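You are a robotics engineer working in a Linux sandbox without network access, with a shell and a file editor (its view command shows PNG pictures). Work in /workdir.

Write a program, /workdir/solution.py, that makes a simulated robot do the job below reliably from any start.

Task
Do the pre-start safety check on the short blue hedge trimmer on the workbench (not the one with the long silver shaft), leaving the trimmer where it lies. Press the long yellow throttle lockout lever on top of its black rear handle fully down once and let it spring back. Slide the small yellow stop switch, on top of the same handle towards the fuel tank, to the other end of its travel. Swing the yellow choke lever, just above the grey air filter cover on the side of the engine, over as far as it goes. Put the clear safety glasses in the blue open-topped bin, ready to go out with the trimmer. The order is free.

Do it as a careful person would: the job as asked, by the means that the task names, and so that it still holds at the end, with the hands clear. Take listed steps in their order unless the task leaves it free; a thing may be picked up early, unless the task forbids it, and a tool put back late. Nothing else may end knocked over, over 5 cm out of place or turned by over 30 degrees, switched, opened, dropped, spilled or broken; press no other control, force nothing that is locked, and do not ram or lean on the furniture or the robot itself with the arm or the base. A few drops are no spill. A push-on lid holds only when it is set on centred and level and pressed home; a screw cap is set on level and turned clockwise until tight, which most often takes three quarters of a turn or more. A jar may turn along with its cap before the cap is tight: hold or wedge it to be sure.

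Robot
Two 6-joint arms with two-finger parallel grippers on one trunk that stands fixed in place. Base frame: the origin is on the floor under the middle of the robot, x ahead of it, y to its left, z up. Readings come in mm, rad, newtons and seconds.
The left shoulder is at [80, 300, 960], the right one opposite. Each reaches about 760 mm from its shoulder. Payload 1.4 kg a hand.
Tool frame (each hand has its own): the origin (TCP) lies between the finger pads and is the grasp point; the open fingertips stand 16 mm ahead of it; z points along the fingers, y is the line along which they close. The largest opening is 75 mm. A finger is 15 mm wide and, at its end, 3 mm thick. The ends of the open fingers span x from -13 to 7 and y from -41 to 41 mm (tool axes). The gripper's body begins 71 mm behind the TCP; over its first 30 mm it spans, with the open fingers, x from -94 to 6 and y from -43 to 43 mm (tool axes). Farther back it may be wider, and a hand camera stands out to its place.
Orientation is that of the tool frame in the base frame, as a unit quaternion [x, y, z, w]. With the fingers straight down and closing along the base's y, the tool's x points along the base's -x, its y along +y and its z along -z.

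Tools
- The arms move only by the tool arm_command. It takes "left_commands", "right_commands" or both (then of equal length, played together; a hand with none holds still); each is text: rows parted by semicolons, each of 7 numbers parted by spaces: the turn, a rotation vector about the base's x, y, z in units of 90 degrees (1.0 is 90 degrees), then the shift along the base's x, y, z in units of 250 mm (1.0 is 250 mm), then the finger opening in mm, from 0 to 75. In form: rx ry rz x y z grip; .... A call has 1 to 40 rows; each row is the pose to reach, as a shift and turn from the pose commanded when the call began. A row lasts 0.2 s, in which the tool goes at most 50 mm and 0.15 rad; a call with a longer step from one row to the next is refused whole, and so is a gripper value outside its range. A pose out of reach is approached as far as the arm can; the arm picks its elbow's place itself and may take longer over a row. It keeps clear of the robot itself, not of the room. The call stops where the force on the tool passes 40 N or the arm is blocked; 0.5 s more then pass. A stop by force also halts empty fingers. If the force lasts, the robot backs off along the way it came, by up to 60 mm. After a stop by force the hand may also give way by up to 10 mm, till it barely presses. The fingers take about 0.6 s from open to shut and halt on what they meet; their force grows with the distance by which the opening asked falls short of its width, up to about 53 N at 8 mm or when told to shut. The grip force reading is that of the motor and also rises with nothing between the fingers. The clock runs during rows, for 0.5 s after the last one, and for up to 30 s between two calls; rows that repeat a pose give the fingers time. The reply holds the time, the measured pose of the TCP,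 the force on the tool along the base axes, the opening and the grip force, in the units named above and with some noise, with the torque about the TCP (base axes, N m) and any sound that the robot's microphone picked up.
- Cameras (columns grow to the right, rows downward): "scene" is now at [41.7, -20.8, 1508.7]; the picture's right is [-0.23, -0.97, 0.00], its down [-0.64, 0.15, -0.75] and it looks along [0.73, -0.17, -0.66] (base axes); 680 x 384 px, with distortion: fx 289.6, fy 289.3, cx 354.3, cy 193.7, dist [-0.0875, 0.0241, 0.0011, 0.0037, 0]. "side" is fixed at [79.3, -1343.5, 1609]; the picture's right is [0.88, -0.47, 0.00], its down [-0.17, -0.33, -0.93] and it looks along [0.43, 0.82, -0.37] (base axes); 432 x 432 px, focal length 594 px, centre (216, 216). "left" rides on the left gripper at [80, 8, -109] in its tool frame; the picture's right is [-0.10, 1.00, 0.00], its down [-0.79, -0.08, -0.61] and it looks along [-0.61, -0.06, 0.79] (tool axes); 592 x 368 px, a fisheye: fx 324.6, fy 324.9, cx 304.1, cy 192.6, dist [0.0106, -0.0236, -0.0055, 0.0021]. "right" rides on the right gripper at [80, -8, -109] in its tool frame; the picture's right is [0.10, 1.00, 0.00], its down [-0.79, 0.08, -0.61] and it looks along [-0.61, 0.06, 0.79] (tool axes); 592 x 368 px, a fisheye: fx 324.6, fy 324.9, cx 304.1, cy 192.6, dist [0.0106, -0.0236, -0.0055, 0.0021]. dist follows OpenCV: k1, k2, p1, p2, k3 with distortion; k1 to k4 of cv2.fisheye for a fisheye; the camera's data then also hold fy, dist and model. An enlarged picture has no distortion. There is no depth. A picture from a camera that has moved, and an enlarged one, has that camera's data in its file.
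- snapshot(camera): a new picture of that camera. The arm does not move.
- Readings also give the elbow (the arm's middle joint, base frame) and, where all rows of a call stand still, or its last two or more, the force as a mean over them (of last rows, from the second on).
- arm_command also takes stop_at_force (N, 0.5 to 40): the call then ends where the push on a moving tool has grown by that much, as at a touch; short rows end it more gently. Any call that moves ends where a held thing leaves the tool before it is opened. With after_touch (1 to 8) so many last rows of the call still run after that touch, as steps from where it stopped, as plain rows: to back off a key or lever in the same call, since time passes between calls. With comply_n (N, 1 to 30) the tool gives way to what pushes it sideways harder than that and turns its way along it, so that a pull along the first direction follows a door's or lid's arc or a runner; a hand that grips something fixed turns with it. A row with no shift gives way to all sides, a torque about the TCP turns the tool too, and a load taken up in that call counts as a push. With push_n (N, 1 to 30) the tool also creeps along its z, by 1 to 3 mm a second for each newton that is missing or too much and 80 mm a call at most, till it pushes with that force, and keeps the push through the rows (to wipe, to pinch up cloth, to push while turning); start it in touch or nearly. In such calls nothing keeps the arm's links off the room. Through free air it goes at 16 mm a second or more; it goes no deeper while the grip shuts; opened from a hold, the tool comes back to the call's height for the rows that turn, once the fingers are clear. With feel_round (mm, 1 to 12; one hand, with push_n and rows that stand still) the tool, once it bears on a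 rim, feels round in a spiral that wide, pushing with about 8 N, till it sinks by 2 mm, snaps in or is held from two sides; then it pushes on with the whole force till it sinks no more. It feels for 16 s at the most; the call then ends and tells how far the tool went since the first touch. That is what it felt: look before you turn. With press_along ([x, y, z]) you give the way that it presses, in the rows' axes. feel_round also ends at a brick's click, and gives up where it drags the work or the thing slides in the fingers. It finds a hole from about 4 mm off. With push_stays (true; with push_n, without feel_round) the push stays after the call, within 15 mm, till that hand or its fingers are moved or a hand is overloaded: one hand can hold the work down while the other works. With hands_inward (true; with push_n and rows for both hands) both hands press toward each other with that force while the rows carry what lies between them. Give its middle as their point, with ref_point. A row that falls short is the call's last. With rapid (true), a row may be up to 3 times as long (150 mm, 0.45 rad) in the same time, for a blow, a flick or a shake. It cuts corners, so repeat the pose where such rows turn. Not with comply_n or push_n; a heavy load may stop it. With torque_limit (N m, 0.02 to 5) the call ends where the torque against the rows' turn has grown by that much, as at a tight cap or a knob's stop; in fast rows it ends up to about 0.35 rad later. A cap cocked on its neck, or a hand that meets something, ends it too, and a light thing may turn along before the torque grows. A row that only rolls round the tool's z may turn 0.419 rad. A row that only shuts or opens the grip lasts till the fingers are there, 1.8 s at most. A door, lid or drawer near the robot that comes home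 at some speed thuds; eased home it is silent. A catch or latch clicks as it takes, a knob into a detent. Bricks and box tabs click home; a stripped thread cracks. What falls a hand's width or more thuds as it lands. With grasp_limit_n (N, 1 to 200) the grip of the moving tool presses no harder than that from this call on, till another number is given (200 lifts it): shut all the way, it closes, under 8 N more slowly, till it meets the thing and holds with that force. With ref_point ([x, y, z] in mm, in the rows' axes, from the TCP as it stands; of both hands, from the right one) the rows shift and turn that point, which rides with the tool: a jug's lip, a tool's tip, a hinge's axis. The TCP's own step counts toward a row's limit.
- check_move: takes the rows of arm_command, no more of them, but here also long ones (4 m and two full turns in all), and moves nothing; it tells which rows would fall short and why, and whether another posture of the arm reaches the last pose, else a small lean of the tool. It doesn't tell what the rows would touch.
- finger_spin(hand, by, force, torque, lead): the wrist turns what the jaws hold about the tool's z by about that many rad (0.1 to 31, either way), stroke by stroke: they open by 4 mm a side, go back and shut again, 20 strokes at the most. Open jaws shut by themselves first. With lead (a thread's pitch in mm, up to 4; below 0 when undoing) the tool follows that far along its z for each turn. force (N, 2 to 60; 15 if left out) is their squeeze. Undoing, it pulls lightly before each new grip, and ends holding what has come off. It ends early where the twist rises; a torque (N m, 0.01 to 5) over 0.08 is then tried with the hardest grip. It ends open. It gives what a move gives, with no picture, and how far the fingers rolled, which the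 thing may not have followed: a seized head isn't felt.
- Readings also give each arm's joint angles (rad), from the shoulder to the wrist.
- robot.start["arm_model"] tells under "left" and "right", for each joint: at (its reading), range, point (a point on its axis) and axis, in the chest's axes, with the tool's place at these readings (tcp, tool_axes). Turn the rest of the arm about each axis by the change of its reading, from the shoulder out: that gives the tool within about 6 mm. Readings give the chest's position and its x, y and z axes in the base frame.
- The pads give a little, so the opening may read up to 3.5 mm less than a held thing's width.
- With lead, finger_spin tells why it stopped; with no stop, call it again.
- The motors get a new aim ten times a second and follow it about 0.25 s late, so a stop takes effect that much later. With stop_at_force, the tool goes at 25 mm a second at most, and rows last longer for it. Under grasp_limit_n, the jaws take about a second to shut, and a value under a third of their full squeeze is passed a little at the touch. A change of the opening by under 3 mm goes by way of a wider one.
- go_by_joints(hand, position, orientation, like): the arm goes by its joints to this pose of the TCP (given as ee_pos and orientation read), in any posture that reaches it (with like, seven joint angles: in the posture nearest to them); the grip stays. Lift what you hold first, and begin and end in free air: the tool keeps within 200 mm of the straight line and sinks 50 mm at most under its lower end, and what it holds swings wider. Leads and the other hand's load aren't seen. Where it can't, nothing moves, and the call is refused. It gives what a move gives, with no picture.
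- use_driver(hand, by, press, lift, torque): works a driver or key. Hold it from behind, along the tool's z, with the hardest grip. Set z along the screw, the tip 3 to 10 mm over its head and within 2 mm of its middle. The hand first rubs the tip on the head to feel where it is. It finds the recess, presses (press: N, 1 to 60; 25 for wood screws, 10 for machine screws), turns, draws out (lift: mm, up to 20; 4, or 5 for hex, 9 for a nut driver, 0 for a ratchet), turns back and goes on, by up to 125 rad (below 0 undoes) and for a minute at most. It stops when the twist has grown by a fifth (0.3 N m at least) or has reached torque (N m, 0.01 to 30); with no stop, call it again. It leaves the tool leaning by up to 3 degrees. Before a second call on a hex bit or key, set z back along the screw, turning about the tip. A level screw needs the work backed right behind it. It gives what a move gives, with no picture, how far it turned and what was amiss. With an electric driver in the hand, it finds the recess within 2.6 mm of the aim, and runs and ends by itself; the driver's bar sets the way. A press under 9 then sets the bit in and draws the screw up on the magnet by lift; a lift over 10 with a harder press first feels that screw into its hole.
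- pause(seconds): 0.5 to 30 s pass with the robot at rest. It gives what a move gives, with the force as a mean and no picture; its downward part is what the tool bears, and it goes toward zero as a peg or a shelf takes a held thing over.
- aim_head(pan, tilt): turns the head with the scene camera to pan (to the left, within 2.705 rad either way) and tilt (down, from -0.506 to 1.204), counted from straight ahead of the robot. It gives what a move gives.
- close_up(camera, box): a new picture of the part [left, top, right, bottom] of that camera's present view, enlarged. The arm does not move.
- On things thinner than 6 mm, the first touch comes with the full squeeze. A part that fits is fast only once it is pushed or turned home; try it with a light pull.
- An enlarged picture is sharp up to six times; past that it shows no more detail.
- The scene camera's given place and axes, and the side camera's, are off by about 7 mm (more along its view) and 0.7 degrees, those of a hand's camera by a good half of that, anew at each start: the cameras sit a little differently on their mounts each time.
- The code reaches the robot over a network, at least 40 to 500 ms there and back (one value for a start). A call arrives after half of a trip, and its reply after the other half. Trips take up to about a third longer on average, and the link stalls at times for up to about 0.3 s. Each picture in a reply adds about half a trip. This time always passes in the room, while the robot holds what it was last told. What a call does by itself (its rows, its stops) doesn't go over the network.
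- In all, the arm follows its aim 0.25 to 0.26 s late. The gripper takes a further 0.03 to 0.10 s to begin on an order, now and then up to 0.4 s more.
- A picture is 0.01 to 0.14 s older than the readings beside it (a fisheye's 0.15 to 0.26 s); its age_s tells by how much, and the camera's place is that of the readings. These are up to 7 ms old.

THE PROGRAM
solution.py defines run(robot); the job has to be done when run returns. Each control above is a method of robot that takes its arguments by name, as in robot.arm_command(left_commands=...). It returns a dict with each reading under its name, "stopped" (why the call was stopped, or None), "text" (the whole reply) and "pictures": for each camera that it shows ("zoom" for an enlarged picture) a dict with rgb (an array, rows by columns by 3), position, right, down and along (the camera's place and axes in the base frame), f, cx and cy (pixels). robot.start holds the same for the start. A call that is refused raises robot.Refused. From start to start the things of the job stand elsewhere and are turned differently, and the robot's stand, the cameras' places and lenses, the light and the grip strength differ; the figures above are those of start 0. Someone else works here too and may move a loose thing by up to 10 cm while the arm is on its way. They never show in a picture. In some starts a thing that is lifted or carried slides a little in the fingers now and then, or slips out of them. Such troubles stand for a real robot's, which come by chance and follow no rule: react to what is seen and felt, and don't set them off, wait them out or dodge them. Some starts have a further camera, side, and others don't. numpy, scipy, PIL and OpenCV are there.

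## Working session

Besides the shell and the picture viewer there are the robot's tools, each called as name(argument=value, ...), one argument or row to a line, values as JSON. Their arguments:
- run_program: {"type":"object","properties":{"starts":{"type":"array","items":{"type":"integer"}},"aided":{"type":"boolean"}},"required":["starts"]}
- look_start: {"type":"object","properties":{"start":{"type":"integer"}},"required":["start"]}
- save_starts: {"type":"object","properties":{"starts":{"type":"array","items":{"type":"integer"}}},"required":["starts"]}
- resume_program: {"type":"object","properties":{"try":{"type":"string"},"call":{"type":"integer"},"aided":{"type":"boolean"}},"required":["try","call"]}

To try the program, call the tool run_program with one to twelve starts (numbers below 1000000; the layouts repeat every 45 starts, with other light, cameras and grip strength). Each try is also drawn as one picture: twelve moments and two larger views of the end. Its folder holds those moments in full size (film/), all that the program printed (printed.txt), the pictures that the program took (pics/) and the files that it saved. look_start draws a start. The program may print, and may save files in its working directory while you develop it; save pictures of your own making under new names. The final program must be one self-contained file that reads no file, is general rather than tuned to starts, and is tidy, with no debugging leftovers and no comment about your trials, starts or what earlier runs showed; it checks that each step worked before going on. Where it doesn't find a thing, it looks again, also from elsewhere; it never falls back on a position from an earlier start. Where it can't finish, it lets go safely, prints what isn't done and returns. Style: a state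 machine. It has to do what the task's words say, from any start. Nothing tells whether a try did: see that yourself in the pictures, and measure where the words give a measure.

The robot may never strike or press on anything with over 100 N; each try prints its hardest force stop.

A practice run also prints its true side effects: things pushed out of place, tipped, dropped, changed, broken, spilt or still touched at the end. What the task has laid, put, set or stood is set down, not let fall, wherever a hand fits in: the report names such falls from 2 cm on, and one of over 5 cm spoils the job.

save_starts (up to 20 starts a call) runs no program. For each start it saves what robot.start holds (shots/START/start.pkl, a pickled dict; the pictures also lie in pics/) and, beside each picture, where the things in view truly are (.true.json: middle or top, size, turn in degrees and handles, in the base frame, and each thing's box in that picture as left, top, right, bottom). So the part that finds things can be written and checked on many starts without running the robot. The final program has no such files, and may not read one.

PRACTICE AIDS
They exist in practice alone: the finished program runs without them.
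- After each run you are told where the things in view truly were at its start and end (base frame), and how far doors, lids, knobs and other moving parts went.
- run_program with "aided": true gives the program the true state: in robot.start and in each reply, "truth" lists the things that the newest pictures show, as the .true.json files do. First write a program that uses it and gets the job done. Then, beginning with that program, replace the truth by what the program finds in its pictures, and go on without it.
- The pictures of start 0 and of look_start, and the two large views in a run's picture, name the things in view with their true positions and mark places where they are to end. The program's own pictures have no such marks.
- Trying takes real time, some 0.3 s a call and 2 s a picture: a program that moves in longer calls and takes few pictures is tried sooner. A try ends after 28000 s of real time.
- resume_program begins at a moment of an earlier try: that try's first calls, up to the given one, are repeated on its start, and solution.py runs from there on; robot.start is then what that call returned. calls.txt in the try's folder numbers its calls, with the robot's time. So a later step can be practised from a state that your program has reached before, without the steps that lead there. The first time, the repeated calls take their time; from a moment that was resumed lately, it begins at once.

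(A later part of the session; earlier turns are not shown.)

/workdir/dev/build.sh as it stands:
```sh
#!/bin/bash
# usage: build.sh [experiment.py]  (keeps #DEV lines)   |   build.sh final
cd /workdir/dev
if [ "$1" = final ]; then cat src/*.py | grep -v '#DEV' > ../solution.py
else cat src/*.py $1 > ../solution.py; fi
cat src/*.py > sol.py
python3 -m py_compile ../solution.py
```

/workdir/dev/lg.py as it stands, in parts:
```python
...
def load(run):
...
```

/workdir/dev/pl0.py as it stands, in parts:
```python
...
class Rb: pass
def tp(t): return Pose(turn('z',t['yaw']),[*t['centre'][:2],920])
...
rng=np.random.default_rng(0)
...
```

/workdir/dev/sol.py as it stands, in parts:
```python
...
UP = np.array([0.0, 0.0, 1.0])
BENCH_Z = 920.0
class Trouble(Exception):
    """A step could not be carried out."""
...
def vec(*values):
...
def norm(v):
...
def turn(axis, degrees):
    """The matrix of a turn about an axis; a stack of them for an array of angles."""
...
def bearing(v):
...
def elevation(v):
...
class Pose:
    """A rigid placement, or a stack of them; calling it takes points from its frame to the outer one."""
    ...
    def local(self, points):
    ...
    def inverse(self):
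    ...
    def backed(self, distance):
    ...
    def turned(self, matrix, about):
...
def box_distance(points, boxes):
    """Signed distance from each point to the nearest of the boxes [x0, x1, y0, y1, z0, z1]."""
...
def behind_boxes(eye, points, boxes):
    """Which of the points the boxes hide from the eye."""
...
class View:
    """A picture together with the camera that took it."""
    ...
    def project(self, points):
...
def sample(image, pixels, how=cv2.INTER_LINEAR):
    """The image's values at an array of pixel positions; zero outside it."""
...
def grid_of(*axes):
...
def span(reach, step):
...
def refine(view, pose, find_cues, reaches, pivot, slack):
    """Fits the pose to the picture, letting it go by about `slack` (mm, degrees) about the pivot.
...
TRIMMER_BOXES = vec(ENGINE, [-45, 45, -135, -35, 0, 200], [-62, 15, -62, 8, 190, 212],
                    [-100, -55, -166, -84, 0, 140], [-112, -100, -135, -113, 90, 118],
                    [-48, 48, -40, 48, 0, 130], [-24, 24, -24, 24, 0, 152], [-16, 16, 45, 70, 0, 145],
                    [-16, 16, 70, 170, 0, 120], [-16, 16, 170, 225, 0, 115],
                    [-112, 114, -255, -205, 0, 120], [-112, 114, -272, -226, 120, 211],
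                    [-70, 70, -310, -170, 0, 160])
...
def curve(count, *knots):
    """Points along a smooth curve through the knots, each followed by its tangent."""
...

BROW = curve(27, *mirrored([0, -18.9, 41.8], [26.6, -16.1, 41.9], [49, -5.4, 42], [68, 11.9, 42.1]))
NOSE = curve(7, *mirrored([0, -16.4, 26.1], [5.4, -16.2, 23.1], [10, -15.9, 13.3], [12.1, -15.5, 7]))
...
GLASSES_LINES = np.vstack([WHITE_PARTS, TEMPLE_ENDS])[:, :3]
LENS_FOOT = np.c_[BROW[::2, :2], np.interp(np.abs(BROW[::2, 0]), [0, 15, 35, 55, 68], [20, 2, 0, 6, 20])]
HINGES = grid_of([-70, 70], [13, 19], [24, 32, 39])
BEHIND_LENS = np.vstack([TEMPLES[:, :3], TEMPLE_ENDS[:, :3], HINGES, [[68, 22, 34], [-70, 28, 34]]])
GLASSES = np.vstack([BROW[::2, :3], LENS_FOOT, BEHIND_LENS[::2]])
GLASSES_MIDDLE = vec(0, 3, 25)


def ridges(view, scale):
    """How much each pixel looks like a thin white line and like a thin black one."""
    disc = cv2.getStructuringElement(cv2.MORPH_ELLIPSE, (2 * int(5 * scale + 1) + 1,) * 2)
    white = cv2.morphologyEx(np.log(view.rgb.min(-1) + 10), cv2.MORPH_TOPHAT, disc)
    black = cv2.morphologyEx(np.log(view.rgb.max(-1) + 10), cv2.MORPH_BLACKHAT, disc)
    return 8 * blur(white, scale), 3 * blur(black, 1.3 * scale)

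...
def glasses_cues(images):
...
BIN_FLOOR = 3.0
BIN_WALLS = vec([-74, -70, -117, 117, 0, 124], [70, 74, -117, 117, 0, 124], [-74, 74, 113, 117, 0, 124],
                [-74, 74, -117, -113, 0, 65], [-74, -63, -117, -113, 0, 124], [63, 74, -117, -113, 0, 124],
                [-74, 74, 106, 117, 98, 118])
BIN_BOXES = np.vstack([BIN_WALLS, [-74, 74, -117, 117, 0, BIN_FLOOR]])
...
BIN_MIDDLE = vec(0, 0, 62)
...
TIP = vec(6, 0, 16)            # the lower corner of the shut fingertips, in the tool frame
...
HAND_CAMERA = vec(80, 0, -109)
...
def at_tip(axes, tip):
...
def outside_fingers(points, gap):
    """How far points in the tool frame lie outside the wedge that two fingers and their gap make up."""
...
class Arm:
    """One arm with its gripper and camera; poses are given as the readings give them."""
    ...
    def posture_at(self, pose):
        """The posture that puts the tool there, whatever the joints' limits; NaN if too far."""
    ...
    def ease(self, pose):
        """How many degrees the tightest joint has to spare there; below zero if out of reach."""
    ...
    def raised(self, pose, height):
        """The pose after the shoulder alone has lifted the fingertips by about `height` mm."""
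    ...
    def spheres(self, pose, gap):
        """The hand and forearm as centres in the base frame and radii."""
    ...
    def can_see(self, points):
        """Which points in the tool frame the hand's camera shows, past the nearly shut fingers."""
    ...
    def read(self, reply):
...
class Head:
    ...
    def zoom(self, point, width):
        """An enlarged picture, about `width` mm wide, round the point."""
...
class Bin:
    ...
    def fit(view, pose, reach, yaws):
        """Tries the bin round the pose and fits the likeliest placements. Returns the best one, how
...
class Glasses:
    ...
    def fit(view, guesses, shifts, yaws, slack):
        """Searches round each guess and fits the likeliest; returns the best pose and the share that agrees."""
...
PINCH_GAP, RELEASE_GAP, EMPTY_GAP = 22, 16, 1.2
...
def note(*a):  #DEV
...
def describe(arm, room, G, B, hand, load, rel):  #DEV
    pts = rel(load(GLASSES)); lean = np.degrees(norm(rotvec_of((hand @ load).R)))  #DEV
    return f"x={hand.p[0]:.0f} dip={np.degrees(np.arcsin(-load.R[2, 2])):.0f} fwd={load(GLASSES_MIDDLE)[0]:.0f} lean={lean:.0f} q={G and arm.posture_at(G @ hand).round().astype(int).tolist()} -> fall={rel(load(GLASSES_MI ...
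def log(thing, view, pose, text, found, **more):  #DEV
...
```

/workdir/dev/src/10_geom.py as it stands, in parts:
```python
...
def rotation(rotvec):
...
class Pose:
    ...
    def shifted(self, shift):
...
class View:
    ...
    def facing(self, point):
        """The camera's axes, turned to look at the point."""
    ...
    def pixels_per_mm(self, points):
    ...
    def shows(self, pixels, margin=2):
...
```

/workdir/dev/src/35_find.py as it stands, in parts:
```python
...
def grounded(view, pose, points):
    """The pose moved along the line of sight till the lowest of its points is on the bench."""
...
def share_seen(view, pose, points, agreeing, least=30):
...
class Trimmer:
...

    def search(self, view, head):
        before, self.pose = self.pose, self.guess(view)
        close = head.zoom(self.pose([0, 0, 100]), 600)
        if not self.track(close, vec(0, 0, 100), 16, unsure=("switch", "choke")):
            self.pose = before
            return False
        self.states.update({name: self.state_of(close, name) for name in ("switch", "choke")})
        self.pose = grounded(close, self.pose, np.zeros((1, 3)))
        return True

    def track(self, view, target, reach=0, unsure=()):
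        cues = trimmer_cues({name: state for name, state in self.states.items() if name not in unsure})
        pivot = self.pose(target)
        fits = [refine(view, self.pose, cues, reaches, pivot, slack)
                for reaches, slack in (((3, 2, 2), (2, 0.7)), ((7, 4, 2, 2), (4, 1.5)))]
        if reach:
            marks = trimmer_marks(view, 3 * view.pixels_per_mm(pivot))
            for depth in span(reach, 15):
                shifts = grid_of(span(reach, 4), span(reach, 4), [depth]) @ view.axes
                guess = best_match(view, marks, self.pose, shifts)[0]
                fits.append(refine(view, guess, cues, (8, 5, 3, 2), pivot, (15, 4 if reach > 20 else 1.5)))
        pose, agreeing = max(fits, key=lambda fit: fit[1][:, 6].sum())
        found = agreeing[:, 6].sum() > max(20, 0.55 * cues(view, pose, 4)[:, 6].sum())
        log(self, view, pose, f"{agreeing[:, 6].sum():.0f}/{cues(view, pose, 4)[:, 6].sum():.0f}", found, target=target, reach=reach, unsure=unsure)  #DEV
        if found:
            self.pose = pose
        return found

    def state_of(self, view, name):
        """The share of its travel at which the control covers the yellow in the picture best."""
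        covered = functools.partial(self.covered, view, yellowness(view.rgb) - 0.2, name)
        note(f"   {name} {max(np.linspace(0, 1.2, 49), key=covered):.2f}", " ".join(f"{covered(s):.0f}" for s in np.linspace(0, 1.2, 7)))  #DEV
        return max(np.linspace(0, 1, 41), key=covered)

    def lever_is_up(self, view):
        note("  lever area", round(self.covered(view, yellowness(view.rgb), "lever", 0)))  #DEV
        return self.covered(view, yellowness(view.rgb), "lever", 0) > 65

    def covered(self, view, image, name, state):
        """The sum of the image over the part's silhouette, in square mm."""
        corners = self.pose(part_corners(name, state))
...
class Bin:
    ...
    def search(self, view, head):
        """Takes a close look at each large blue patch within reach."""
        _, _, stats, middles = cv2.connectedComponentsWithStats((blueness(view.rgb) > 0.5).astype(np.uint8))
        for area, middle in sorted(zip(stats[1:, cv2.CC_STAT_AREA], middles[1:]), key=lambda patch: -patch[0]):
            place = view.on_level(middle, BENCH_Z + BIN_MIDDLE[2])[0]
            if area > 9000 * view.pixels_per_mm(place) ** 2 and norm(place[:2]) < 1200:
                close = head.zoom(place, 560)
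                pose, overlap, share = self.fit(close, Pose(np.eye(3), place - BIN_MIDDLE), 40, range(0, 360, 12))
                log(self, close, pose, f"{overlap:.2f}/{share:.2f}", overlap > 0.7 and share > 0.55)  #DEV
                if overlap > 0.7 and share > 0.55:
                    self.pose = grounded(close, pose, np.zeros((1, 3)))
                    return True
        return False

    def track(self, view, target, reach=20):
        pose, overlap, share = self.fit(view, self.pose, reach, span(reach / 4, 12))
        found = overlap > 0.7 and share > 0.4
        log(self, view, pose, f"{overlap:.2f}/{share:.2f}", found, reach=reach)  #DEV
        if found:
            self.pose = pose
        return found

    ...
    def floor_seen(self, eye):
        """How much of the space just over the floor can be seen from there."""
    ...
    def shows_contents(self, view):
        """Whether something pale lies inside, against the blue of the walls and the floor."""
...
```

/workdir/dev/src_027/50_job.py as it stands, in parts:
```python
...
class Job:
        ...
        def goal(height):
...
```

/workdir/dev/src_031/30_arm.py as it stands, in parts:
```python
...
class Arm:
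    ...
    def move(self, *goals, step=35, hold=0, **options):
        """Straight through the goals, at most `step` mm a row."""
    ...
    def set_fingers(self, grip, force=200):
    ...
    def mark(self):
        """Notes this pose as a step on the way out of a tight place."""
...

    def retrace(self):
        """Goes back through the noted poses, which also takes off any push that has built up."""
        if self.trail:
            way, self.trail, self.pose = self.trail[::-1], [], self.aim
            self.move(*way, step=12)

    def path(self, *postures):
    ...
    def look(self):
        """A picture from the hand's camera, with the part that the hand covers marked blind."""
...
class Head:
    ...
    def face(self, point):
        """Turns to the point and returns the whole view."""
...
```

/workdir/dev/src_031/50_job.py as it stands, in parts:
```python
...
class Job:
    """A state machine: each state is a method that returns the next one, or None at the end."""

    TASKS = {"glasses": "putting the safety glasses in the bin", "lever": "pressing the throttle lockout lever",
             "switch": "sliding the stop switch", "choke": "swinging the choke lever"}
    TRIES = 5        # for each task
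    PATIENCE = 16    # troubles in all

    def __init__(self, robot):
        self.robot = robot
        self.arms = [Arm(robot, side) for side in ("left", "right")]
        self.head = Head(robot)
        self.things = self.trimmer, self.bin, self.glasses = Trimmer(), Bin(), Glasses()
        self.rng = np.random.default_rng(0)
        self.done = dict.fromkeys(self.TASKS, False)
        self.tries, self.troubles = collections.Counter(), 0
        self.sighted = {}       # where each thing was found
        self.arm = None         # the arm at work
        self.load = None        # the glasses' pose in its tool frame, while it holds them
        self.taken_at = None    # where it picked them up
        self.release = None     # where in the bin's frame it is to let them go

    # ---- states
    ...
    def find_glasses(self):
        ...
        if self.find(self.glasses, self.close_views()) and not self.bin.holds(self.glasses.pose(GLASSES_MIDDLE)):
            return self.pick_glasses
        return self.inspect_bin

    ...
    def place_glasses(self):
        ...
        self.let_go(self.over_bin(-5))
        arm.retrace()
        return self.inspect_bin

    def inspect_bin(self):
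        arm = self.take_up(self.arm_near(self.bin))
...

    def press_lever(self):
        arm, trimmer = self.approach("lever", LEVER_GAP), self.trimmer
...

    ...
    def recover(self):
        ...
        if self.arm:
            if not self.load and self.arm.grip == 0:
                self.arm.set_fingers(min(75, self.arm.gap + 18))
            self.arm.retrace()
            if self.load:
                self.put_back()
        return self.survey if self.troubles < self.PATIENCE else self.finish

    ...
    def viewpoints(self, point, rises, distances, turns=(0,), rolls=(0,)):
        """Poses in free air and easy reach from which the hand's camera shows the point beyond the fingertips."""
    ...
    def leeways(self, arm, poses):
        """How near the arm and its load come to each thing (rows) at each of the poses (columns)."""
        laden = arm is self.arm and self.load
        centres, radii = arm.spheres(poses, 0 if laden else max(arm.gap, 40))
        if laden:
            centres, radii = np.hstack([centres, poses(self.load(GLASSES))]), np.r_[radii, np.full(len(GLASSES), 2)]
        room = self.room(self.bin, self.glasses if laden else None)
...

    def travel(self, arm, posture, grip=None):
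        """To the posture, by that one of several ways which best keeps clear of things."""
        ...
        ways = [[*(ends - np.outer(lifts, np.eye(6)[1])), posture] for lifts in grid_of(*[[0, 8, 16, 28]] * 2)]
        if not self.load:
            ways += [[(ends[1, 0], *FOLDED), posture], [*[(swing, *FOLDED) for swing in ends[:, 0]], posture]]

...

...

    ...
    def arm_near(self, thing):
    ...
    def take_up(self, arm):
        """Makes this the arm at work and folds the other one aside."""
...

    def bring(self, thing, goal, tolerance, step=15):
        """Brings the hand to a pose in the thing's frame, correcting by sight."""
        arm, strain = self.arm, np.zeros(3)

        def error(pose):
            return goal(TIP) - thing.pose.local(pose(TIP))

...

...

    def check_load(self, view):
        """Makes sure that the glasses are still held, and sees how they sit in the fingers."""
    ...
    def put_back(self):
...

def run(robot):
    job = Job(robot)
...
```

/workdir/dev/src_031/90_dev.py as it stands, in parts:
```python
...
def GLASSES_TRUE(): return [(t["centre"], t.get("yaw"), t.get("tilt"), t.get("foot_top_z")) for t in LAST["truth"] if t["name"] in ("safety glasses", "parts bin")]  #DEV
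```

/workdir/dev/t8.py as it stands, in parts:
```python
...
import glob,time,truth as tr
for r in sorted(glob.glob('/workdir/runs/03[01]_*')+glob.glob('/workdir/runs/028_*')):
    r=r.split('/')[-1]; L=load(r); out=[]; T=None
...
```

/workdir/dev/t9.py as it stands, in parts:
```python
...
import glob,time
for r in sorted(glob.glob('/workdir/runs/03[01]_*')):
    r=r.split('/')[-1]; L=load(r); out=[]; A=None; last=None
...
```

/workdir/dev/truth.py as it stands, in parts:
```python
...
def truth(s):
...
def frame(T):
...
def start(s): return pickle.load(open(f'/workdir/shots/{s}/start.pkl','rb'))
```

```bash
cd /workdir/dev; cp -r src src_032pre; cat > src/38_plan.py <<'EOF'


# ---------------------------------------------------------------- planning the glasses' way
#
# A "room" is a list of (pose, boxes) to keep clear of. A "load" is the glasses' pose in the tool frame.

GROUND = vec([-2000, 2000, -2000, 2000, -500, 0])
BENCH = Pose(np.eye(3), BENCH_Z * UP), GROUND
EMPTY_GAP = 1.2
STAND_OFF = 70                  # how far back the hand first looks at the glasses
LIFTS = (12, 30, 55, 90, 130)   # the heights at which the way into the bin is checked
LEANS = vec(0, -10, 10, -20, 20)
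GRIPS = {    # for each of the RESTS: where along the lens to grip, how far down the fingers, and the openings before and after
    0: ((0, 16, 30, 41, 48), -6, 24, 16), 180: ((28, 36, 44), -6, 24, 16),
    90: ((44, 50), 8, 66, 56), -90: ((28, 36, 44), -4, 66, 56)}


def clearance(room, centres, radii):
    gaps = [(box_distance(place.local(centres), boxes) - radii).min(-1) for place, boxes in room]
    return np.nan_to_num(np.min(gaps, 0), nan=-100)


def shortfall(value, needed, liked):
    """A cost that is mild below what is liked and steep below what is needed."""
    return 0.6 * np.maximum(liked - value, 0) + 20 * np.maximum(needed - value, 0)


@functools.cache
def grips(rest):
    """Ways to grip the glasses from above: across the upper edge of a standing lens, or by both edges of a lying one.

    Returns the hand's poses in their frame, each at all LEANS, and how tightly the fingers fit."""
    places, depth, gap, _ = GRIPS[rest]
    x, flip, dip = grid_of(np.unique(np.outer(places, [-1, 1])), (0, 180), range(30, 109, 6)).T[..., None]
    brow, standing = BROW[np.abs(BROW[:, 0] - x).argmin(1), None], rest % 180 == 0
    edge = brow[..., :3] + UP * ((lens_foot(x) - brow[..., 2]) * abs(rest) / 180)[..., None]
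    level = turn("z", standing * bearing(brow[..., 3:])) @ turn("x", -rest) @ turn("z", flip)
    axes = level @ turn("x", LEANS) @ turn("y", 90 + dip)
    hands = Pose(axes, edge + 10 * axes[:, :1, :, 2] - axes @ vec((depth - 9) / 3, 0, depth + 10))
    between = hands.local(np.vstack([BROW[:, :3], LENS_FOOT] if standing else [BROW[:, :3], LENS_FOOT, BEHIND_LENS]))
    room = np.maximum(outside_fingers(between, gap), gap / 2 - np.abs(between[..., 1])).min(-1) - 2
    if standing:
        room = np.minimum(room, outside_fingers(hands.local(BEHIND_LENS), gap).min(-1) - 3)
    return hands, 3 * shortfall(room, 3, 9) + 0.3 * np.abs(LEANS) + 0.05 * np.abs(x)


def free_spots(view, room, glasses, base):
    """Poses for the glasses in easy reach of a shoulder, where the head sees bare bench under and round them."""
    def tints(points):
        colours = sample(view.rgb, view.project(points * [1, 1, 0] + BENCH_Z * UP)) + 10
        return np.log(colours) @ [[4, 0], [0, 1], [-4, 0]]

    radius, aside, yaw = grid_of(range(340, 560, 40), span(32, 4), range(0, 360, 15)).T
    middle, turns = glasses(GLASSES_MIDDLE), turn("z", yaw)
    places = base * [1, 1, 0] + middle * UP + turn("z", bearing(middle - base) + aside)[..., 0] * radius[:, None]
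    spots = Pose(turns @ glasses.R, places + turns @ (glasses.p - middle))
    ground = grid_of(span(105, 15), span(60, 15), [0]) @ turn("z", glasses.yaw).T
    bare = norm(tints(Pose(turns, places)(ground)) - np.median(tints(middle + ground), 0)) < 1.1
    return spots[(bare.mean(1) > 0.9) & (clearance(room[1:], spots(GLASSES), 0) > 35)]


class Transfer:
    """A plan for one arm to take the glasses to the bin.

    `grip` is the hand's pose in the glasses' frame and `release` that in the bin's frame. If no grip
    at their present place suits the bin, `stage` is the hand's pose for setting them down at a handier one."""

    def __init__(self, arm, room, glasses, bin_pose, spots):
        self.arm, self.room, self.bin_pose, self.rng = arm, room, bin_pose, np.random.default_rng(0)
        self.rest = min(RESTS, key=lambda rest: norm(turn("x", rest)[2] - glasses.R[2]))
        self.open_gap, self.release_gap = GRIPS[self.rest][2:]
        hands, picking, self.stage = grips(self.rest)[0], self.grip_costs(glasses), None
        self.starts = self.hands_in_bin()
        cost, chosen, self.release = self.best_release(picking.min(1))
        note("direct", round(min(cost, 1e4)), len(spots.p))  #DEV
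        if cost > 75 and len(spots.p):
            spots = spots[self.rng.permutation(len(spots.p))[:300]]
            setting = np.array([self.grip_costs(spot) for spot in spots])
            moving = picking.min(1) + setting.min(2)
            regripping = moving.min(1, keepdims=True) + setting.min(2)
            staged, second, release = self.best_release(regripping.min(0))
            note("staged", round(min(staged, 1e4)), describe(arm, room, None, bin_pose, hands[second, 0], hands[second, 0].inverse(), release) if release else "")  #DEV
            if staged < cost - 10:
                spot = regripping[:, second].argmin()
                cost, chosen = staged, moving[spot].argmin()
                self.stage = spots[spot] @ hands[chosen, setting[spot, chosen].argmin()]
                note("stage", spots[spot](GLASSES_MIDDLE).round(), round(spots[spot].yaw), arm.posture_at(self.stage).round())  #DEV
        if cost > 500:
            raise Trouble("there is no way to take the glasses to the bin")
        self.grip, self.load = hands[chosen, picking[chosen].argmin()], hands[chosen, 0].inverse()
        note("plan", self.rest, round(cost), round(picking[chosen].min()), describe(arm, room, glasses, bin_pose, self.grip, self.load, self.release or self.grip))  #DEV

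    def grip_costs(self, glasses):
        """How tight it is to come to each of the grips and to lift the glasses, and how little is seen."""
        arm, (hands, costs) = self.arm, grips(self.rest)
        costs = np.where((costs < 40) & (arm.ease(glasses @ hands) > 0), costs, np.inf)
        near = np.isfinite(costs)
        hands, poses = hands[near], glasses @ hands[near]
        way = [poses.backed(distance) for distance in (0, 30, STAND_OFF)] + [arm.raised(poses, h) for h in (25, 55)]
        gap = np.min([clearance(self.room, *arm.spheres(pose, self.open_gap)) for pose in way], 0)
        seen = arm.can_see(hands.backed(30).local(GLASSES_LINES))
        for place, boxes in self.room:
            seen &= ~behind_boxes(place.local(way[1](HAND_CAMERA))[:, None], place.local(glasses(GLASSES_LINES)), boxes)
        costs[near] += (shortfall(gap, 5, 12) + shortfall(np.min([arm.ease(pose) for pose in way], 0), 3, 9)
                        + shortfall(30 * seen.mean(1), 18, 30))
        return costs

    def hand_cost(self, hands):
        """How tight it is for the arm to come down to these poses in the bin; only at the end may it come close.

        The fingers should be side by side there, or the glasses would stay lying on the lower one."""
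        arm, poses = self.arm, self.bin_pose @ hands
        gaps = [clearance(self.room, *arm.spheres(arm.raised(poses, h), self.release_gap)) for h in (0, *LIFTS)]
        return (shortfall(gaps[0], 1, 3) + shortfall(np.min(gaps[1:], 0), 8, 16) + shortfall(arm.ease(poses), 5, 8)
                + shortfall(-np.abs(elevation(poses.R[..., 1])), -24, -10))

    def load_cost(self, hands, load):
        """Rates hands at these poses in the bin: the glasses should touch the floor, keep clear of the
        walls and lie as flat as can be."""
        points = hands(load(GLASSES))
        low = points[..., 2].min(-1) - BIN_FLOOR
        propped = hands(load(GLASSES_MIDDLE))[..., 2] - GLASSES_MIDDLE[2] - BIN_FLOOR
        inside = (vec(70, 110) - np.abs(points[..., :2]).max(-2)).min(-1)
        return (np.maximum(propped, 0) + shortfall(elevation(hands.R @ load.R @ turn("x", self.rest)[2]), 25, 40)
                + shortfall(low, 0, 2) + shortfall(-low, -12, -2) + shortfall(inside, 5, 12))

    def hands_in_bin(self, count=80000):
        """A random choice of the poses that the hand can take in or just over the bin, and their costs."""
        arm, bin_pose = self.arm, self.bin_pose
        axes = turn("z", bearing(bin_pose.p - arm.base) - bin_pose.yaw)
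        for axis, low, high in (("y", 90, 195), ("x", -55, 55), ("z", -110, 110)):
            axes = axes @ turn(axis, self.rng.uniform(low, high, count))
        hands = at_tip(axes, self.rng.uniform([-62, -110, 12], [62, 105, 135], (count, 3)))
        hands = hands[(arm.ease(bin_pose @ hands) > 4) & (np.abs(elevation(hands.R[..., 1])) < 26)][:9000]
        hands = hands[clearance(self.room, *arm.spheres(bin_pose @ hands, self.release_gap)) > 1][:2500]
        return hands, self.hand_cost(hands)

    def improved(self, hand, load, freedom=1.0):
        """Nudges the hand's pose in the bin towards the gentlest release; returns its cost and the pose."""
        for size in np.geomspace(freedom, 0.1, 12):
            noise = np.vstack([np.zeros(6), self.rng.normal(size=(120, 6)) * size])
            tries = at_tip(Rotation.from_rotvec(0.15 * noise[:, :3]).as_matrix() @ hand.R, hand(TIP) + 12 * noise[:, 3:])
            lifted = [self.arm.raised(self.bin_pose @ tries, height)(load(GLASSES)) for height in LIFTS]
            walls = np.min([clearance([(self.bin_pose, BIN_WALLS)], points, 2) for points in lifted], 0)
            costs = self.hand_cost(tries) + self.load_cost(tries, load) + shortfall(walls, 3, 8)
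            hand = tries[costs.argmin()]
        return costs.min(), hand

    def best_release(self, grip_costs):
        """Chooses a grip together with a release; returns their cost, the grip's number and the release."""
        (hands, tightness), loads = self.starts, grips(self.rest)[0][:, 0].inverse()
        rough = {grip: tightness + self.load_cost(hands, loads[grip]) for grip in np.flatnonzero(grip_costs < 200)}
        plans = [(np.inf, 0, None)]
        for grip in sorted(rough, key=lambda grip: grip_costs[grip] + rough[grip].min())[:10] if len(tightness) else ():
            cost, release = self.improved(hands[rough[grip].argmin()], loads[grip])
            plans.append((grip_costs[grip] + cost, grip, release))
        return min(plans, key=lambda plan: plan[0])

    def adapt(self, room, bin_pose, freedom):
        """Adapts the release to where the bin has been seen and to how the glasses sit in the fingers."""
        self.room, self.bin_pose = room, bin_pose
        cost, self.release = self.improved(self.release, self.load, freedom)
        note("replan", round(cost), describe(self.arm, room, None, bin_pose, self.load.inverse(), self.load, self.release))  #DEV
        if cost > 500:
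            raise Trouble("the glasses cannot be set down gently in the bin")

    def over_bin(self, height):
        return self.arm.raised(self.bin_pose @ self.release, height)
EOF
python3 - <<'EOF'
p='src/25_things.py'; s=open(p).read()
s=s.replace('''BROW = curve(27''','''def lens_foot(x):
    return np.interp(np.abs(x), [0, 15, 35, 55, 68], [20, 2, 0, 6, 20])


BROW = curve(27''')
s=s.replace('''np.interp(np.abs(BROW[::2, 0]), [0, 15, 35, 55, 68], [20, 2, 0, 6, 20])]''','lens_foot(BROW[::2, 0])]')
s=s.replace('''GLASSES_MIDDLE = vec(0, 3, 25)
''','''GLASSES_MIDDLE = vec(0, 3, 25)
RESTS = (0, 90, -90, 180)    # turns about their length: upright, on the lens, on the temples, upside down


def resting(rest, place):
    """The pose in which the glasses lie on the bench that way, with their middle over the place."""
    axes = turn("x", rest)
    return Pose(axes, [*(place - axes @ GLASSES_MIDDLE)[:2], BENCH_Z - (GLASSES @ axes[2]).min()])
''')
open(p,'w').write(s)
p='src/90_dev.py'; s=open(p).read()
s=s.replace("arm.spheres(B @ rel, RELEASE_GAP)","arm.spheres(B @ rel, 16)").replace("dip={np.degrees(np.arcsin(-load.R[2, 2])):.0f}","dip={np.degrees(np.arccos(abs(load.R[2, 0]))):.0f}")
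open(p,'w').write(s)
EOF
./build.sh; cat > pl1.py <<'EOF'
from pl0 import tr,Rb,tp,time,sys
from sol import *
import os
rest=int(os.environ.get('REST',0))
for s in map(int,sys.argv[1:]) if sys.argv[1:] else range(45):
    t0=time.time(); T=tr.truth(s); r=Rb(); r.start=tr.start(s); o,R,yaw=tr.frame(T); P=Pose(R,o); G=tp(T['safety glasses']); B=tp(T['parts bin'])
    G=resting(rest,G.p).turned(G.R,G.p); arm=Arm(r,'right'); room=[BENCH,(P,TRIMMER_BOXES),(B,BIN_BOXES)]
    print(s,end=' ')
    try: Transfer(arm,room,G,B,free_spots(View(r.start['pictures']['scene']),room,G,arm.base))
    except Trouble as e: print(e)
    if sys.argv[1:]: print(round(time.time()-t0,1))
EOF
python3 pl1.py 0 13 36 44 23
```

```text
0 direct 10 106
plan 0 10 10 x=-29 dip=50 fwd=-10 lean=0 q=[2, 24, 86, 44, -34, -49] -> fall=-1 low=2 tilt=10 roll=-9 clear=18 q=[-25, 54, 39, 41, 6, -7]
3.6
13 direct 32 135
plan 0 32 19 x=22 dip=84 fwd=-18 lean=20 q=[18, 33, 71, 56, -2, -80] -> fall=9 low=1 tilt=19 roll=5 clear=3 q=[-11, 50, 38, 77, -19, -36]
3.4
36 direct 126 72
staged 63 x=-30 dip=45 fwd=23 lean=0 q=None -> fall=8 low=0 tilt=18 roll=11 clear=8 q=[1, 63, 31, 24, 14, 19]
stage [ 578. -148.  944.] -62 [23. 39. 62. 61. 31. 94.]
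plan 0 63 17 x=-19 dip=60 fwd=-10 lean=20 q=[28, 58, 29, 63, -20, -67] -> fall=36 low=12 tilt=49 roll=-24 clear=0 q=[10, 67, 28, 24, 60, 1]
9.7
44 direct 541 37
staged 70 x=46 dip=80 fwd=33 lean=0 q=None -> fall=28 low=1 tilt=49 roll=-10 clear=3 q=[-5, 58, 30, 32, 12, -5]
stage [551. -76. 944.] -94 [ 15.  42.  63.  52. -50. -60.]
plan 0 70 13 x=-2 dip=36 fwd=9 lean=10 q=[8, 57, 42, 27, -8, 6] -> fall=67 low=45 tilt=58 roll=44 clear=1 q=[-7, 54, 27, 54, -3, 76]
7.7
23 direct 68 60
plan 0 68 16 x=37 dip=69 fwd=28 lean=20 q=[22, 51, 41, 64, -19, -78] -> fall=36 low=8 tilt=46 roll=-20 clear=2 q=[-9, 61, 29, 22, -1, -22]
2.9
```

```bash
cd /workdir/dev; python3 - <<'EOF'
p='src/35_find.py'; s=open(p).read()
a=s.index('    def search(self, view, head):\n        places = grid_of(span(1100, 90)')
s=s[:a]+'''    def search(self, view, head):
        places = grid_of(span(1100, 90), span(1100, 90), [BENCH_Z])
        places = places[(norm(places[:, :2]) < 1100) & view.shows(view.project(places + GLASSES_MIDDLE), -30)]
        for rest in RESTS:
            pose, share = self.fit(view, [resting(rest, place) for place in places],
                                   grid_of(span(45, 6), span(45, 6), [0]), range(0, 360, 8), (8, 2))
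            log(self, view, pose, f"{share:.2f} rest {rest}", share > 0.5)  #DEV
            if share > 0.5 and self.confirm(head, pose(GLASSES_MIDDLE)):
                return True
        return False

    def confirm(self, head, place):
        """Takes a close look at the place, for the glasses lying in any way."""
        view = head.zoom(place, 300)
        pose, share = self.fit(view, [resting(rest, place).turned(turn("z", yaw), place) for rest in RESTS
                                      for yaw in range(0, 360, 30)],
                               grid_of(span(36, 4), span(36, 4), [0]), span(12, 6), (8, 3))
        log(self, view, pose, f"{share:.2f} up {pose.R[2].round(2)}", share > 0.6)  #DEV
        if share > 0.6:
            self.pose = grounded(view, pose, GLASSES)
        return share > 0.6

    def near_fit(self, view, pivot):
        images = ridges(view, view.pixels_per_mm(self.pose(GLASSES_MIDDLE)))
        pose, agreeing = refine(view, self.pose, glasses_cues(images), (7, 4, 2.5, 2), pivot, (4, 2))
        return pose, share_seen(view, pose, GLASSES_LINES, agreeing)

    def track(self, view, target, reach=0):
        fits = [self.near_fit(view, self.pose(target))]
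        if reach:
            axes = view.facing(self.pose(GLASSES_MIDDLE))
            fits.append(self.fit(view, [self.pose.shifted(depth * axes[2]) for depth in span(reach, 10)],
                                 grid_of(span(reach, 3), span(reach, 3), [0]) @ axes, span(8, 4), (10, 4)))
        pose, share = max(fits, key=lambda fit: fit[1])
        log(self, view, pose, f"{share:.2f}", share > 0.5, target=target, reach=reach)  #DEV
        if share > 0.5:
            self.pose = pose
        return share > 0.5

    def track_held(self, view, tool):
        """Follows the glasses in the fingers; the farther they seem to have slid or swung, the plainer it must be."""
        def trust(fit):
            return fit[1] - min(0.25, 0.012 * norm(fit[0](GLASSES) - self.pose(GLASSES)).max())

        swung = [self.pose.turned(rotation(np.radians(angle) * tool.R[:, 1]), tool.p) for angle in span(70, 7)]
        slid = grid_of(span(18, 3), span(3, 3), span(18, 3)) @ tool.R.T
        best = max(self.near_fit(view, tool.p), self.fit(view, swung, slid, (0,), (8, 6)), key=trust)
        log(self, view, best[0], f"held {best[1]:.2f}/{trust(best):.2f}", trust(best) > 0.52)  #DEV
        if trust(best) > 0.52:
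            self.pose = best[0]
'''
s=s.replace('''    def track(self, view, target, reach=20):
        pose, overlap, share = self.fit(view, self.pose, reach, span(reach / 4, 12))
        found = overlap > 0.7 and share > 0.4
''','''    def track(self, view, reach):
        pose, overlap, share = self.fit(view, self.pose, reach, span(reach / 4, 12))
        found = overlap > 0.7 and share > 0.5
''').replace("place - BIN_MIDDLE), 40, range(0, 360, 12))","place - BIN_MIDDLE), 60, range(0, 360, 12))")
open(p,'w').write(s)
EOF
./build.sh; cat > bh3.py <<'EOF'
from lg import *
import glob,time
rng=np.random.default_rng(0)
for r in sorted(glob.glob('/workdir/runs/03[01]_*')+glob.glob('/workdir/runs/028_*')):
    r=r.split('/')[-1]; L=load(r); out=[]; S=None; n=0
    for i,d in enumerate(L):
        if d['name']=='bin' and not d['T'] and d['found']: H=S=grounded(d['v'],d['P'],np.zeros((1,3))); n=0
        if d['name']=='bin' and d['T'] and 1<d['gap']<15 and n<4:
            v=d['v']; reach=d['reach'] or 20; n+=1; tip=d['T'](TIP)*[1,1,0]+[0,0,960]
            N,o,sh=Bin.fit(v,S,reach,span(reach/4,12))
            if n>1:
                P,o2,sh2=Bin.fit(v,S,110,span(110/4,12)); out.append(f"{i}:"+(f"d{norm(P.local(tip)-N.local(tip)):.0f}" if o2>.7 and sh2>.5 else 'L')+('' if o>.7 and sh>.5 else 'l'))
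            if o>.7 and sh>.5: S=N
    print(r[9:],*out,end=' || ')
EOF
time python3 bh3.py
```

```text
68 13:L 15:L 16:Ll || 69 18:Ll 19:d13 20:Ll || 73 12:Ll 13:L 14:Ll || 76 12:Ll 13:Ll 14:Ll || 81 11:d0 13:d0 14:d12 || 89 12:d1 14:d32 16:d28 || 46 14:d0 16:d0 17:d1 || 48 11:d0 13:d11 15:d1 || 49 11:d0 13:d0 14:d0 || 51 11:d0 12:d1 13:d0 || 53 17:L 19:d1 22:d0 || 54 20:d0 22:d13 24:d4 || 55 11:d0 13:d5 14:d0 || 56 12:d0 14:d0 16:d0 || 57 13:d3 15:d0 17:d0 || 58 37:d0 38:d0 39:d0 || 59 11:d0 13:d0 15:Ll || 61 11:d0 13:d0 15:d0 || 62 11:d0 13:d0 15:d4 || 64 21:d2 24:d0 25:d0 || 65 9:Ll 21:d0 22:d0 23:L || 66 12:d1 14:d0 16:Ll || 67 11:d1 13:Ll 15:Ll || 70 12:d0 13:d0 14:d0 || 71 13:d7 16:d2 19:d0 || 72 11:d0 13:d0 15:Ll || 
real	1m33.390s
user	1m33.062s
sys	0m0.354s
```

```bash
cd /workdir/dev; python3 - <<'EOF'
p='src/35_find.py'; s=open(p).read()
s=s.replace("found = overlap > 0.7 and share > 0.5\n","found = overlap > 0.7 and share > (0.6 if reach > 20 else 0.45)\n")
open(p,'w').write(s)

p='src/30_arm.py'; s=open(p).read()
s=s.replace('''    def retrace(self):
        """Goes back through the noted poses, which also takes off any push that has built up."""
        if self.trail:
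            way, self.trail, self.pose = self.trail[::-1], [], self.aim
            self.move(*way, step=12)
''','''    def steer(self, *goals, step=12):
        """As move, after a mark: any push that has built up since then is taken off on the way."""
        self.pose = self.aim
        self.move(*goals, step=step)

    def retrace(self):
        """Goes back through the noted poses."""
        if self.trail:
            way, self.trail = self.trail[::-1], []
            self.steer(*way)
''')
open(p,'w').write(s)

p='src/50_job.py'; s=open(p).read()
s=s.replace('''        self.rng = np.random.default_rng(0)
''','')
s=s.replace('''        self.load = None        # the glasses' pose in its tool frame, while it holds them
        self.taken_at = None    # where it picked them up
        self.release = None     # where in the bin's frame it is to let them go
''','''        self.plan = None        # how it is to take the glasses to the bin
        self.taken_at = None    # where it picked them up, while it holds them
''')
a=s.index("            return self.pick_glasses\n"); b=s.index("    def press_lever")
s=s[:a]+'''            return self.plan_glasses
        return self.inspect_bin

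    def plan_glasses(self):
        """Plans the glasses' way and has the empty hand make sure where the bin stands."""
        arm, room, glasses = self.arm_near(self.bin), self.room(self.glasses), self.glasses.pose
        spots = free_spots(self.head.face(glasses.p), room, glasses, arm.base)
        self.plan = Transfer(self.take_up(arm), room, glasses, self.bin.pose, spots)
        if not self.plan.stage:
            hover = arm.posture_at(self.plan.over_bin(160))
            self.view_bin(lambda pose: norm(arm.posture_at(pose) - hover), self.plan.open_gap)
            self.aim_release(0.7)
        return self.pick_glasses

    def pick_glasses(self):
        arm, glasses, plan = self.arm, self.glasses, self.plan
        planned = glasses.pose @ plan.grip
        self.travel(arm, arm.posture_at(planned.backed(STAND_OFF)), plan.open_gap)
        self.look(glasses, plan.grip.p, 24)
        self.bring(glasses, plan.grip.backed(32), vec(5, 3, 3), frame=turn("x", plan.rest))
        self.bring(glasses, plan.grip, vec(6, 4.5, 3.5), step=10, frame=turn("x", plan.rest))
        arm.set_fingers(0, 15)
        note("gap", arm.gap)  #DEV
        if arm.gap < EMPTY_GAP:
            raise Trouble("the fingers missed the glasses")
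        arm.trail, self.taken_at = [], arm.pose
        arm.move(arm.raised(arm.pose, 55), step=15)
        self.check_load(arm.look())
        if not plan.stage:
            return self.place_glasses
        self.set_down(plan.stage.shifted(self.taken_at.p - planned.p))
        return self.survey

    def place_glasses(self):
        arm, plan = self.arm, self.plan
        self.travel(arm, arm.posture_at(plan.over_bin(150)))
        for above, height in itertools.pairwise((150, 150, 95, 45)):
            arm.move(plan.over_bin(above), plan.over_bin(height), step=15)
            arm.mark()
            view = arm.look()
            self.check_load(view)
            if self.bin.track(view, 20) or height == 150 and self.bin.track(view, 110):
                self.aim_release(0.3)
        self.let_go(plan.over_bin(45), plan.over_bin(-5))
        return self.inspect_bin

    def inspect_bin(self):
        self.take_up(self.arm_near(self.bin))
        view = self.view_bin(lambda pose: -self.bin.floor_seen(pose(HAND_CAMERA)), 75)
        self.done["glasses"] = self.bin.shows_contents(view)
        note(GLASSES_TRUE())  #DEV
        if not self.done["glasses"]:
            raise Trouble("the glasses are not seen in the bin")
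        return self.next_task

'''+s[b:]
s=s.replace('''            if not self.load and self.arm.grip == 0:
                self.arm.set_fingers(min(75, self.arm.gap + 18))
            self.arm.retrace()
            if self.load:
                self.put_back()
''','''            if self.arm.gap < EMPTY_GAP:
                self.taken_at = None
            if not self.taken_at and self.arm.grip == 0:
                self.arm.set_fingers(min(75, self.arm.gap + 18))
            self.arm.retrace()
            if self.taken_at:
                self.set_down(self.taken_at)
''')
s=s.replace("laden = arm is self.arm and self.load\n","laden = arm is self.arm and self.taken_at\n").replace("poses(self.load(GLASSES))","poses(self.plan.load(GLASSES))")
s=s.replace("        if not self.load:\n            ways +=","        if not self.taken_at:\n            ways +=")
s=s.replace('''    def bring(self, thing, goal, tolerance, step=15):
        """Brings the hand to a pose in the thing's frame, correcting by sight."""''','''    def bring(self, thing, goal, tolerance, step=15, frame=np.eye(3)):
        """Brings the hand to a pose in the thing's frame, correcting by sight; `frame` turns that to the tolerance's."""''')
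s=s.replace("return goal(TIP) - thing.pose.local(pose(TIP))","return frame @ (goal(TIP) - thing.pose.local(pose(TIP)))")
a=s.index("    def check_load"); b=s.index("def run(robot)")
s=s[:a]+'''    # ---- handling the glasses

    def view_bin(self, cost, grip):
        """A picture in which the hand has recognised the bin, from a viewpoint of low cost."""
        arm, middle = self.arm, self.bin.pose([0, 0, 45])
        poses = self.viewpoints(middle, range(20, 90, 8), (280, 320, 360, 410), span(45, 15), span(90, 30))
        for pose in sorted(poses, key=cost)[:60:20]:
            self.travel(arm, arm.posture_at(pose), grip)
            view = arm.look()
            if self.bin.track(view, 110):
                return view
        raise Trouble("the bin could not be recognised from the hand")

    def aim_release(self, freedom):
        """Adapts the plan to the bin as just seen. That looks tilted by as much as the hand is; the way to it is not."""
        seen, upright = self.bin.pose @ self.plan.release, turn("z", self.sighted[self.bin].yaw) @ self.bin.pose.R.T
        self.bin.pose = self.bin.pose.shifted(seen.turned(upright, self.arm.pose.p).p - seen.p)
        room = [(self.bin.pose, np.vstack([BIN_BOXES, GROUND])), (self.trimmer.pose, TRIMMER_BOXES)]
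        self.plan.adapt(room, self.bin.pose, freedom)

    def check_load(self, view):
        """Makes sure that the glasses are still held, and sees how they sit in the fingers."""
        arm, glasses = self.arm, self.glasses
        note("  load", arm.gap, GLASSES_TRUE())  #DEV
        if arm.gap < EMPTY_GAP:
            raise Trouble("the glasses slipped out of the fingers")
        glasses.pose = arm.pose @ self.plan.load
        if behind_boxes(self.bin.pose.local(view.eye), self.bin.pose.local(glasses.pose(GLASSES)), BIN_BOXES).mean() < 0.1:
            glasses.track_held(view, arm.pose)
            self.plan.load = arm.pose.inverse() @ glasses.pose

    def let_go(self, above, pose):
        """Sets the glasses down at the pose, and feels just over them that they do not hang on a finger."""
        arm, gap = self.arm, self.plan.release_gap
        arm.move(above, step=15)
        for back, up in ((0, 48), (48, 0), (55, 25), (0, 0)):
            arm.steer(pose, step=8)
            note("release", (pose.p - arm.pose.p).round(1), arm.gap, arm.force); arm.look(); note(GLASSES_TRUE())  #DEV
            arm.set_fingers(gap)
            if back or up:
                arm.steer(arm.raised(arm.pose.backed(back), up), step=10)
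                arm.set_fingers(0, 15)
                note("gap", arm.gap)  #DEV
                if arm.gap < EMPTY_GAP:
                    break
        self.taken_at, self.glasses.pose = None, None
        arm.retrace()

    def set_down(self, pose):
        """Sets the glasses down on the bench, with the hand at this pose."""
        arm = self.arm
        self.travel(arm, arm.posture_at(arm.raised(pose, 80)))
        arm.mark()
        self.let_go(arm.raised(pose, 45), arm.raised(pose, -4))


'''+s[b:]
s=s.replace("TRIES = 5        # for each task","TRIES = 6        # for each task")
s=s.replace('''        arm.retrace()
        return self.survey

    def recover''','''        arm.move(arm.pose.shifted(-15 * frame.R[:, 0]), step=8)
        arm.retrace()
        return self.survey

    def recover''')
open(p,'w').write(s)
EOF
python3 --version; grep -n "self.load\|self.release\|RELEASE_GAP\|PINCH_GAP" src/50_job.py src/90_dev.py; ./build.sh xg.py; cat ../runs/031_start58/notes.txt | grep -A22 "TASK choke" | cut -c1-120
```

```text
Python 3.13.15
TASK choke 1
choke left 0 13
  travel left 10 [123.  47. 427.]
 L55 t 98/110 j=18/4 tip=[-207  -17  206] gap=75 -0.0 11.0 0.0 -0.0
  travel left 6 [117.  49. 294.]
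 L56 t 76/81 j=5/1 tip=[-142 -108  178] gap=75 -0.0 11.0 0.0 -0.0
 L57 t 65/72 j=5/1 tip=[ -98 -113  156] gap=75 -0.0 11.0 0.0 -0.0
 L58 t 64/72 j=0/0 tip=[ -99 -109  155] gap=75 -0.0 11.0 0.0 -0.0
 L59 t 60/66 j=1/0 tip=[ -82 -111  149] gap=75 -0.0 11.0 0.0 -0.0
   err [-0.1 -0.9  2.2]
   err [-0.7  0.   1.1]
 L60 t 60/66 j=0/0 tip=[ -83 -110  146] gap=75 -0.0 11.0 0.0 -0.0
 L61 t 54/58 j=1/0 tip=[ -69 -110  145] gap=74 -0.0 11.0 0.0 -0.0
  push [ -68. -142.  148.] [ 6. -7.  3.]
  push [ -69. -141.  148.] [ 5. -7.  2.]
  push [ -70. -141.  148.] [ 6. -8.  2.]
  push [ -74. -140.  147.] [ 4. -6.  3.]
  push [ -77. -138.  144.] [ 5. -8.  4.]
  push [ -81. -136.  144.] [ 2. -6.  1.]
  push [ -83. -134.  144.] [ 4. -7.  3.]
  push [ -86. -132.  145.] [ 2. -5.  2.]
  push [ -89. -129.  143.] [ 2. -5.  2.]
  push [ -91. -125.  143.] [ 2. -6.  2.]
```

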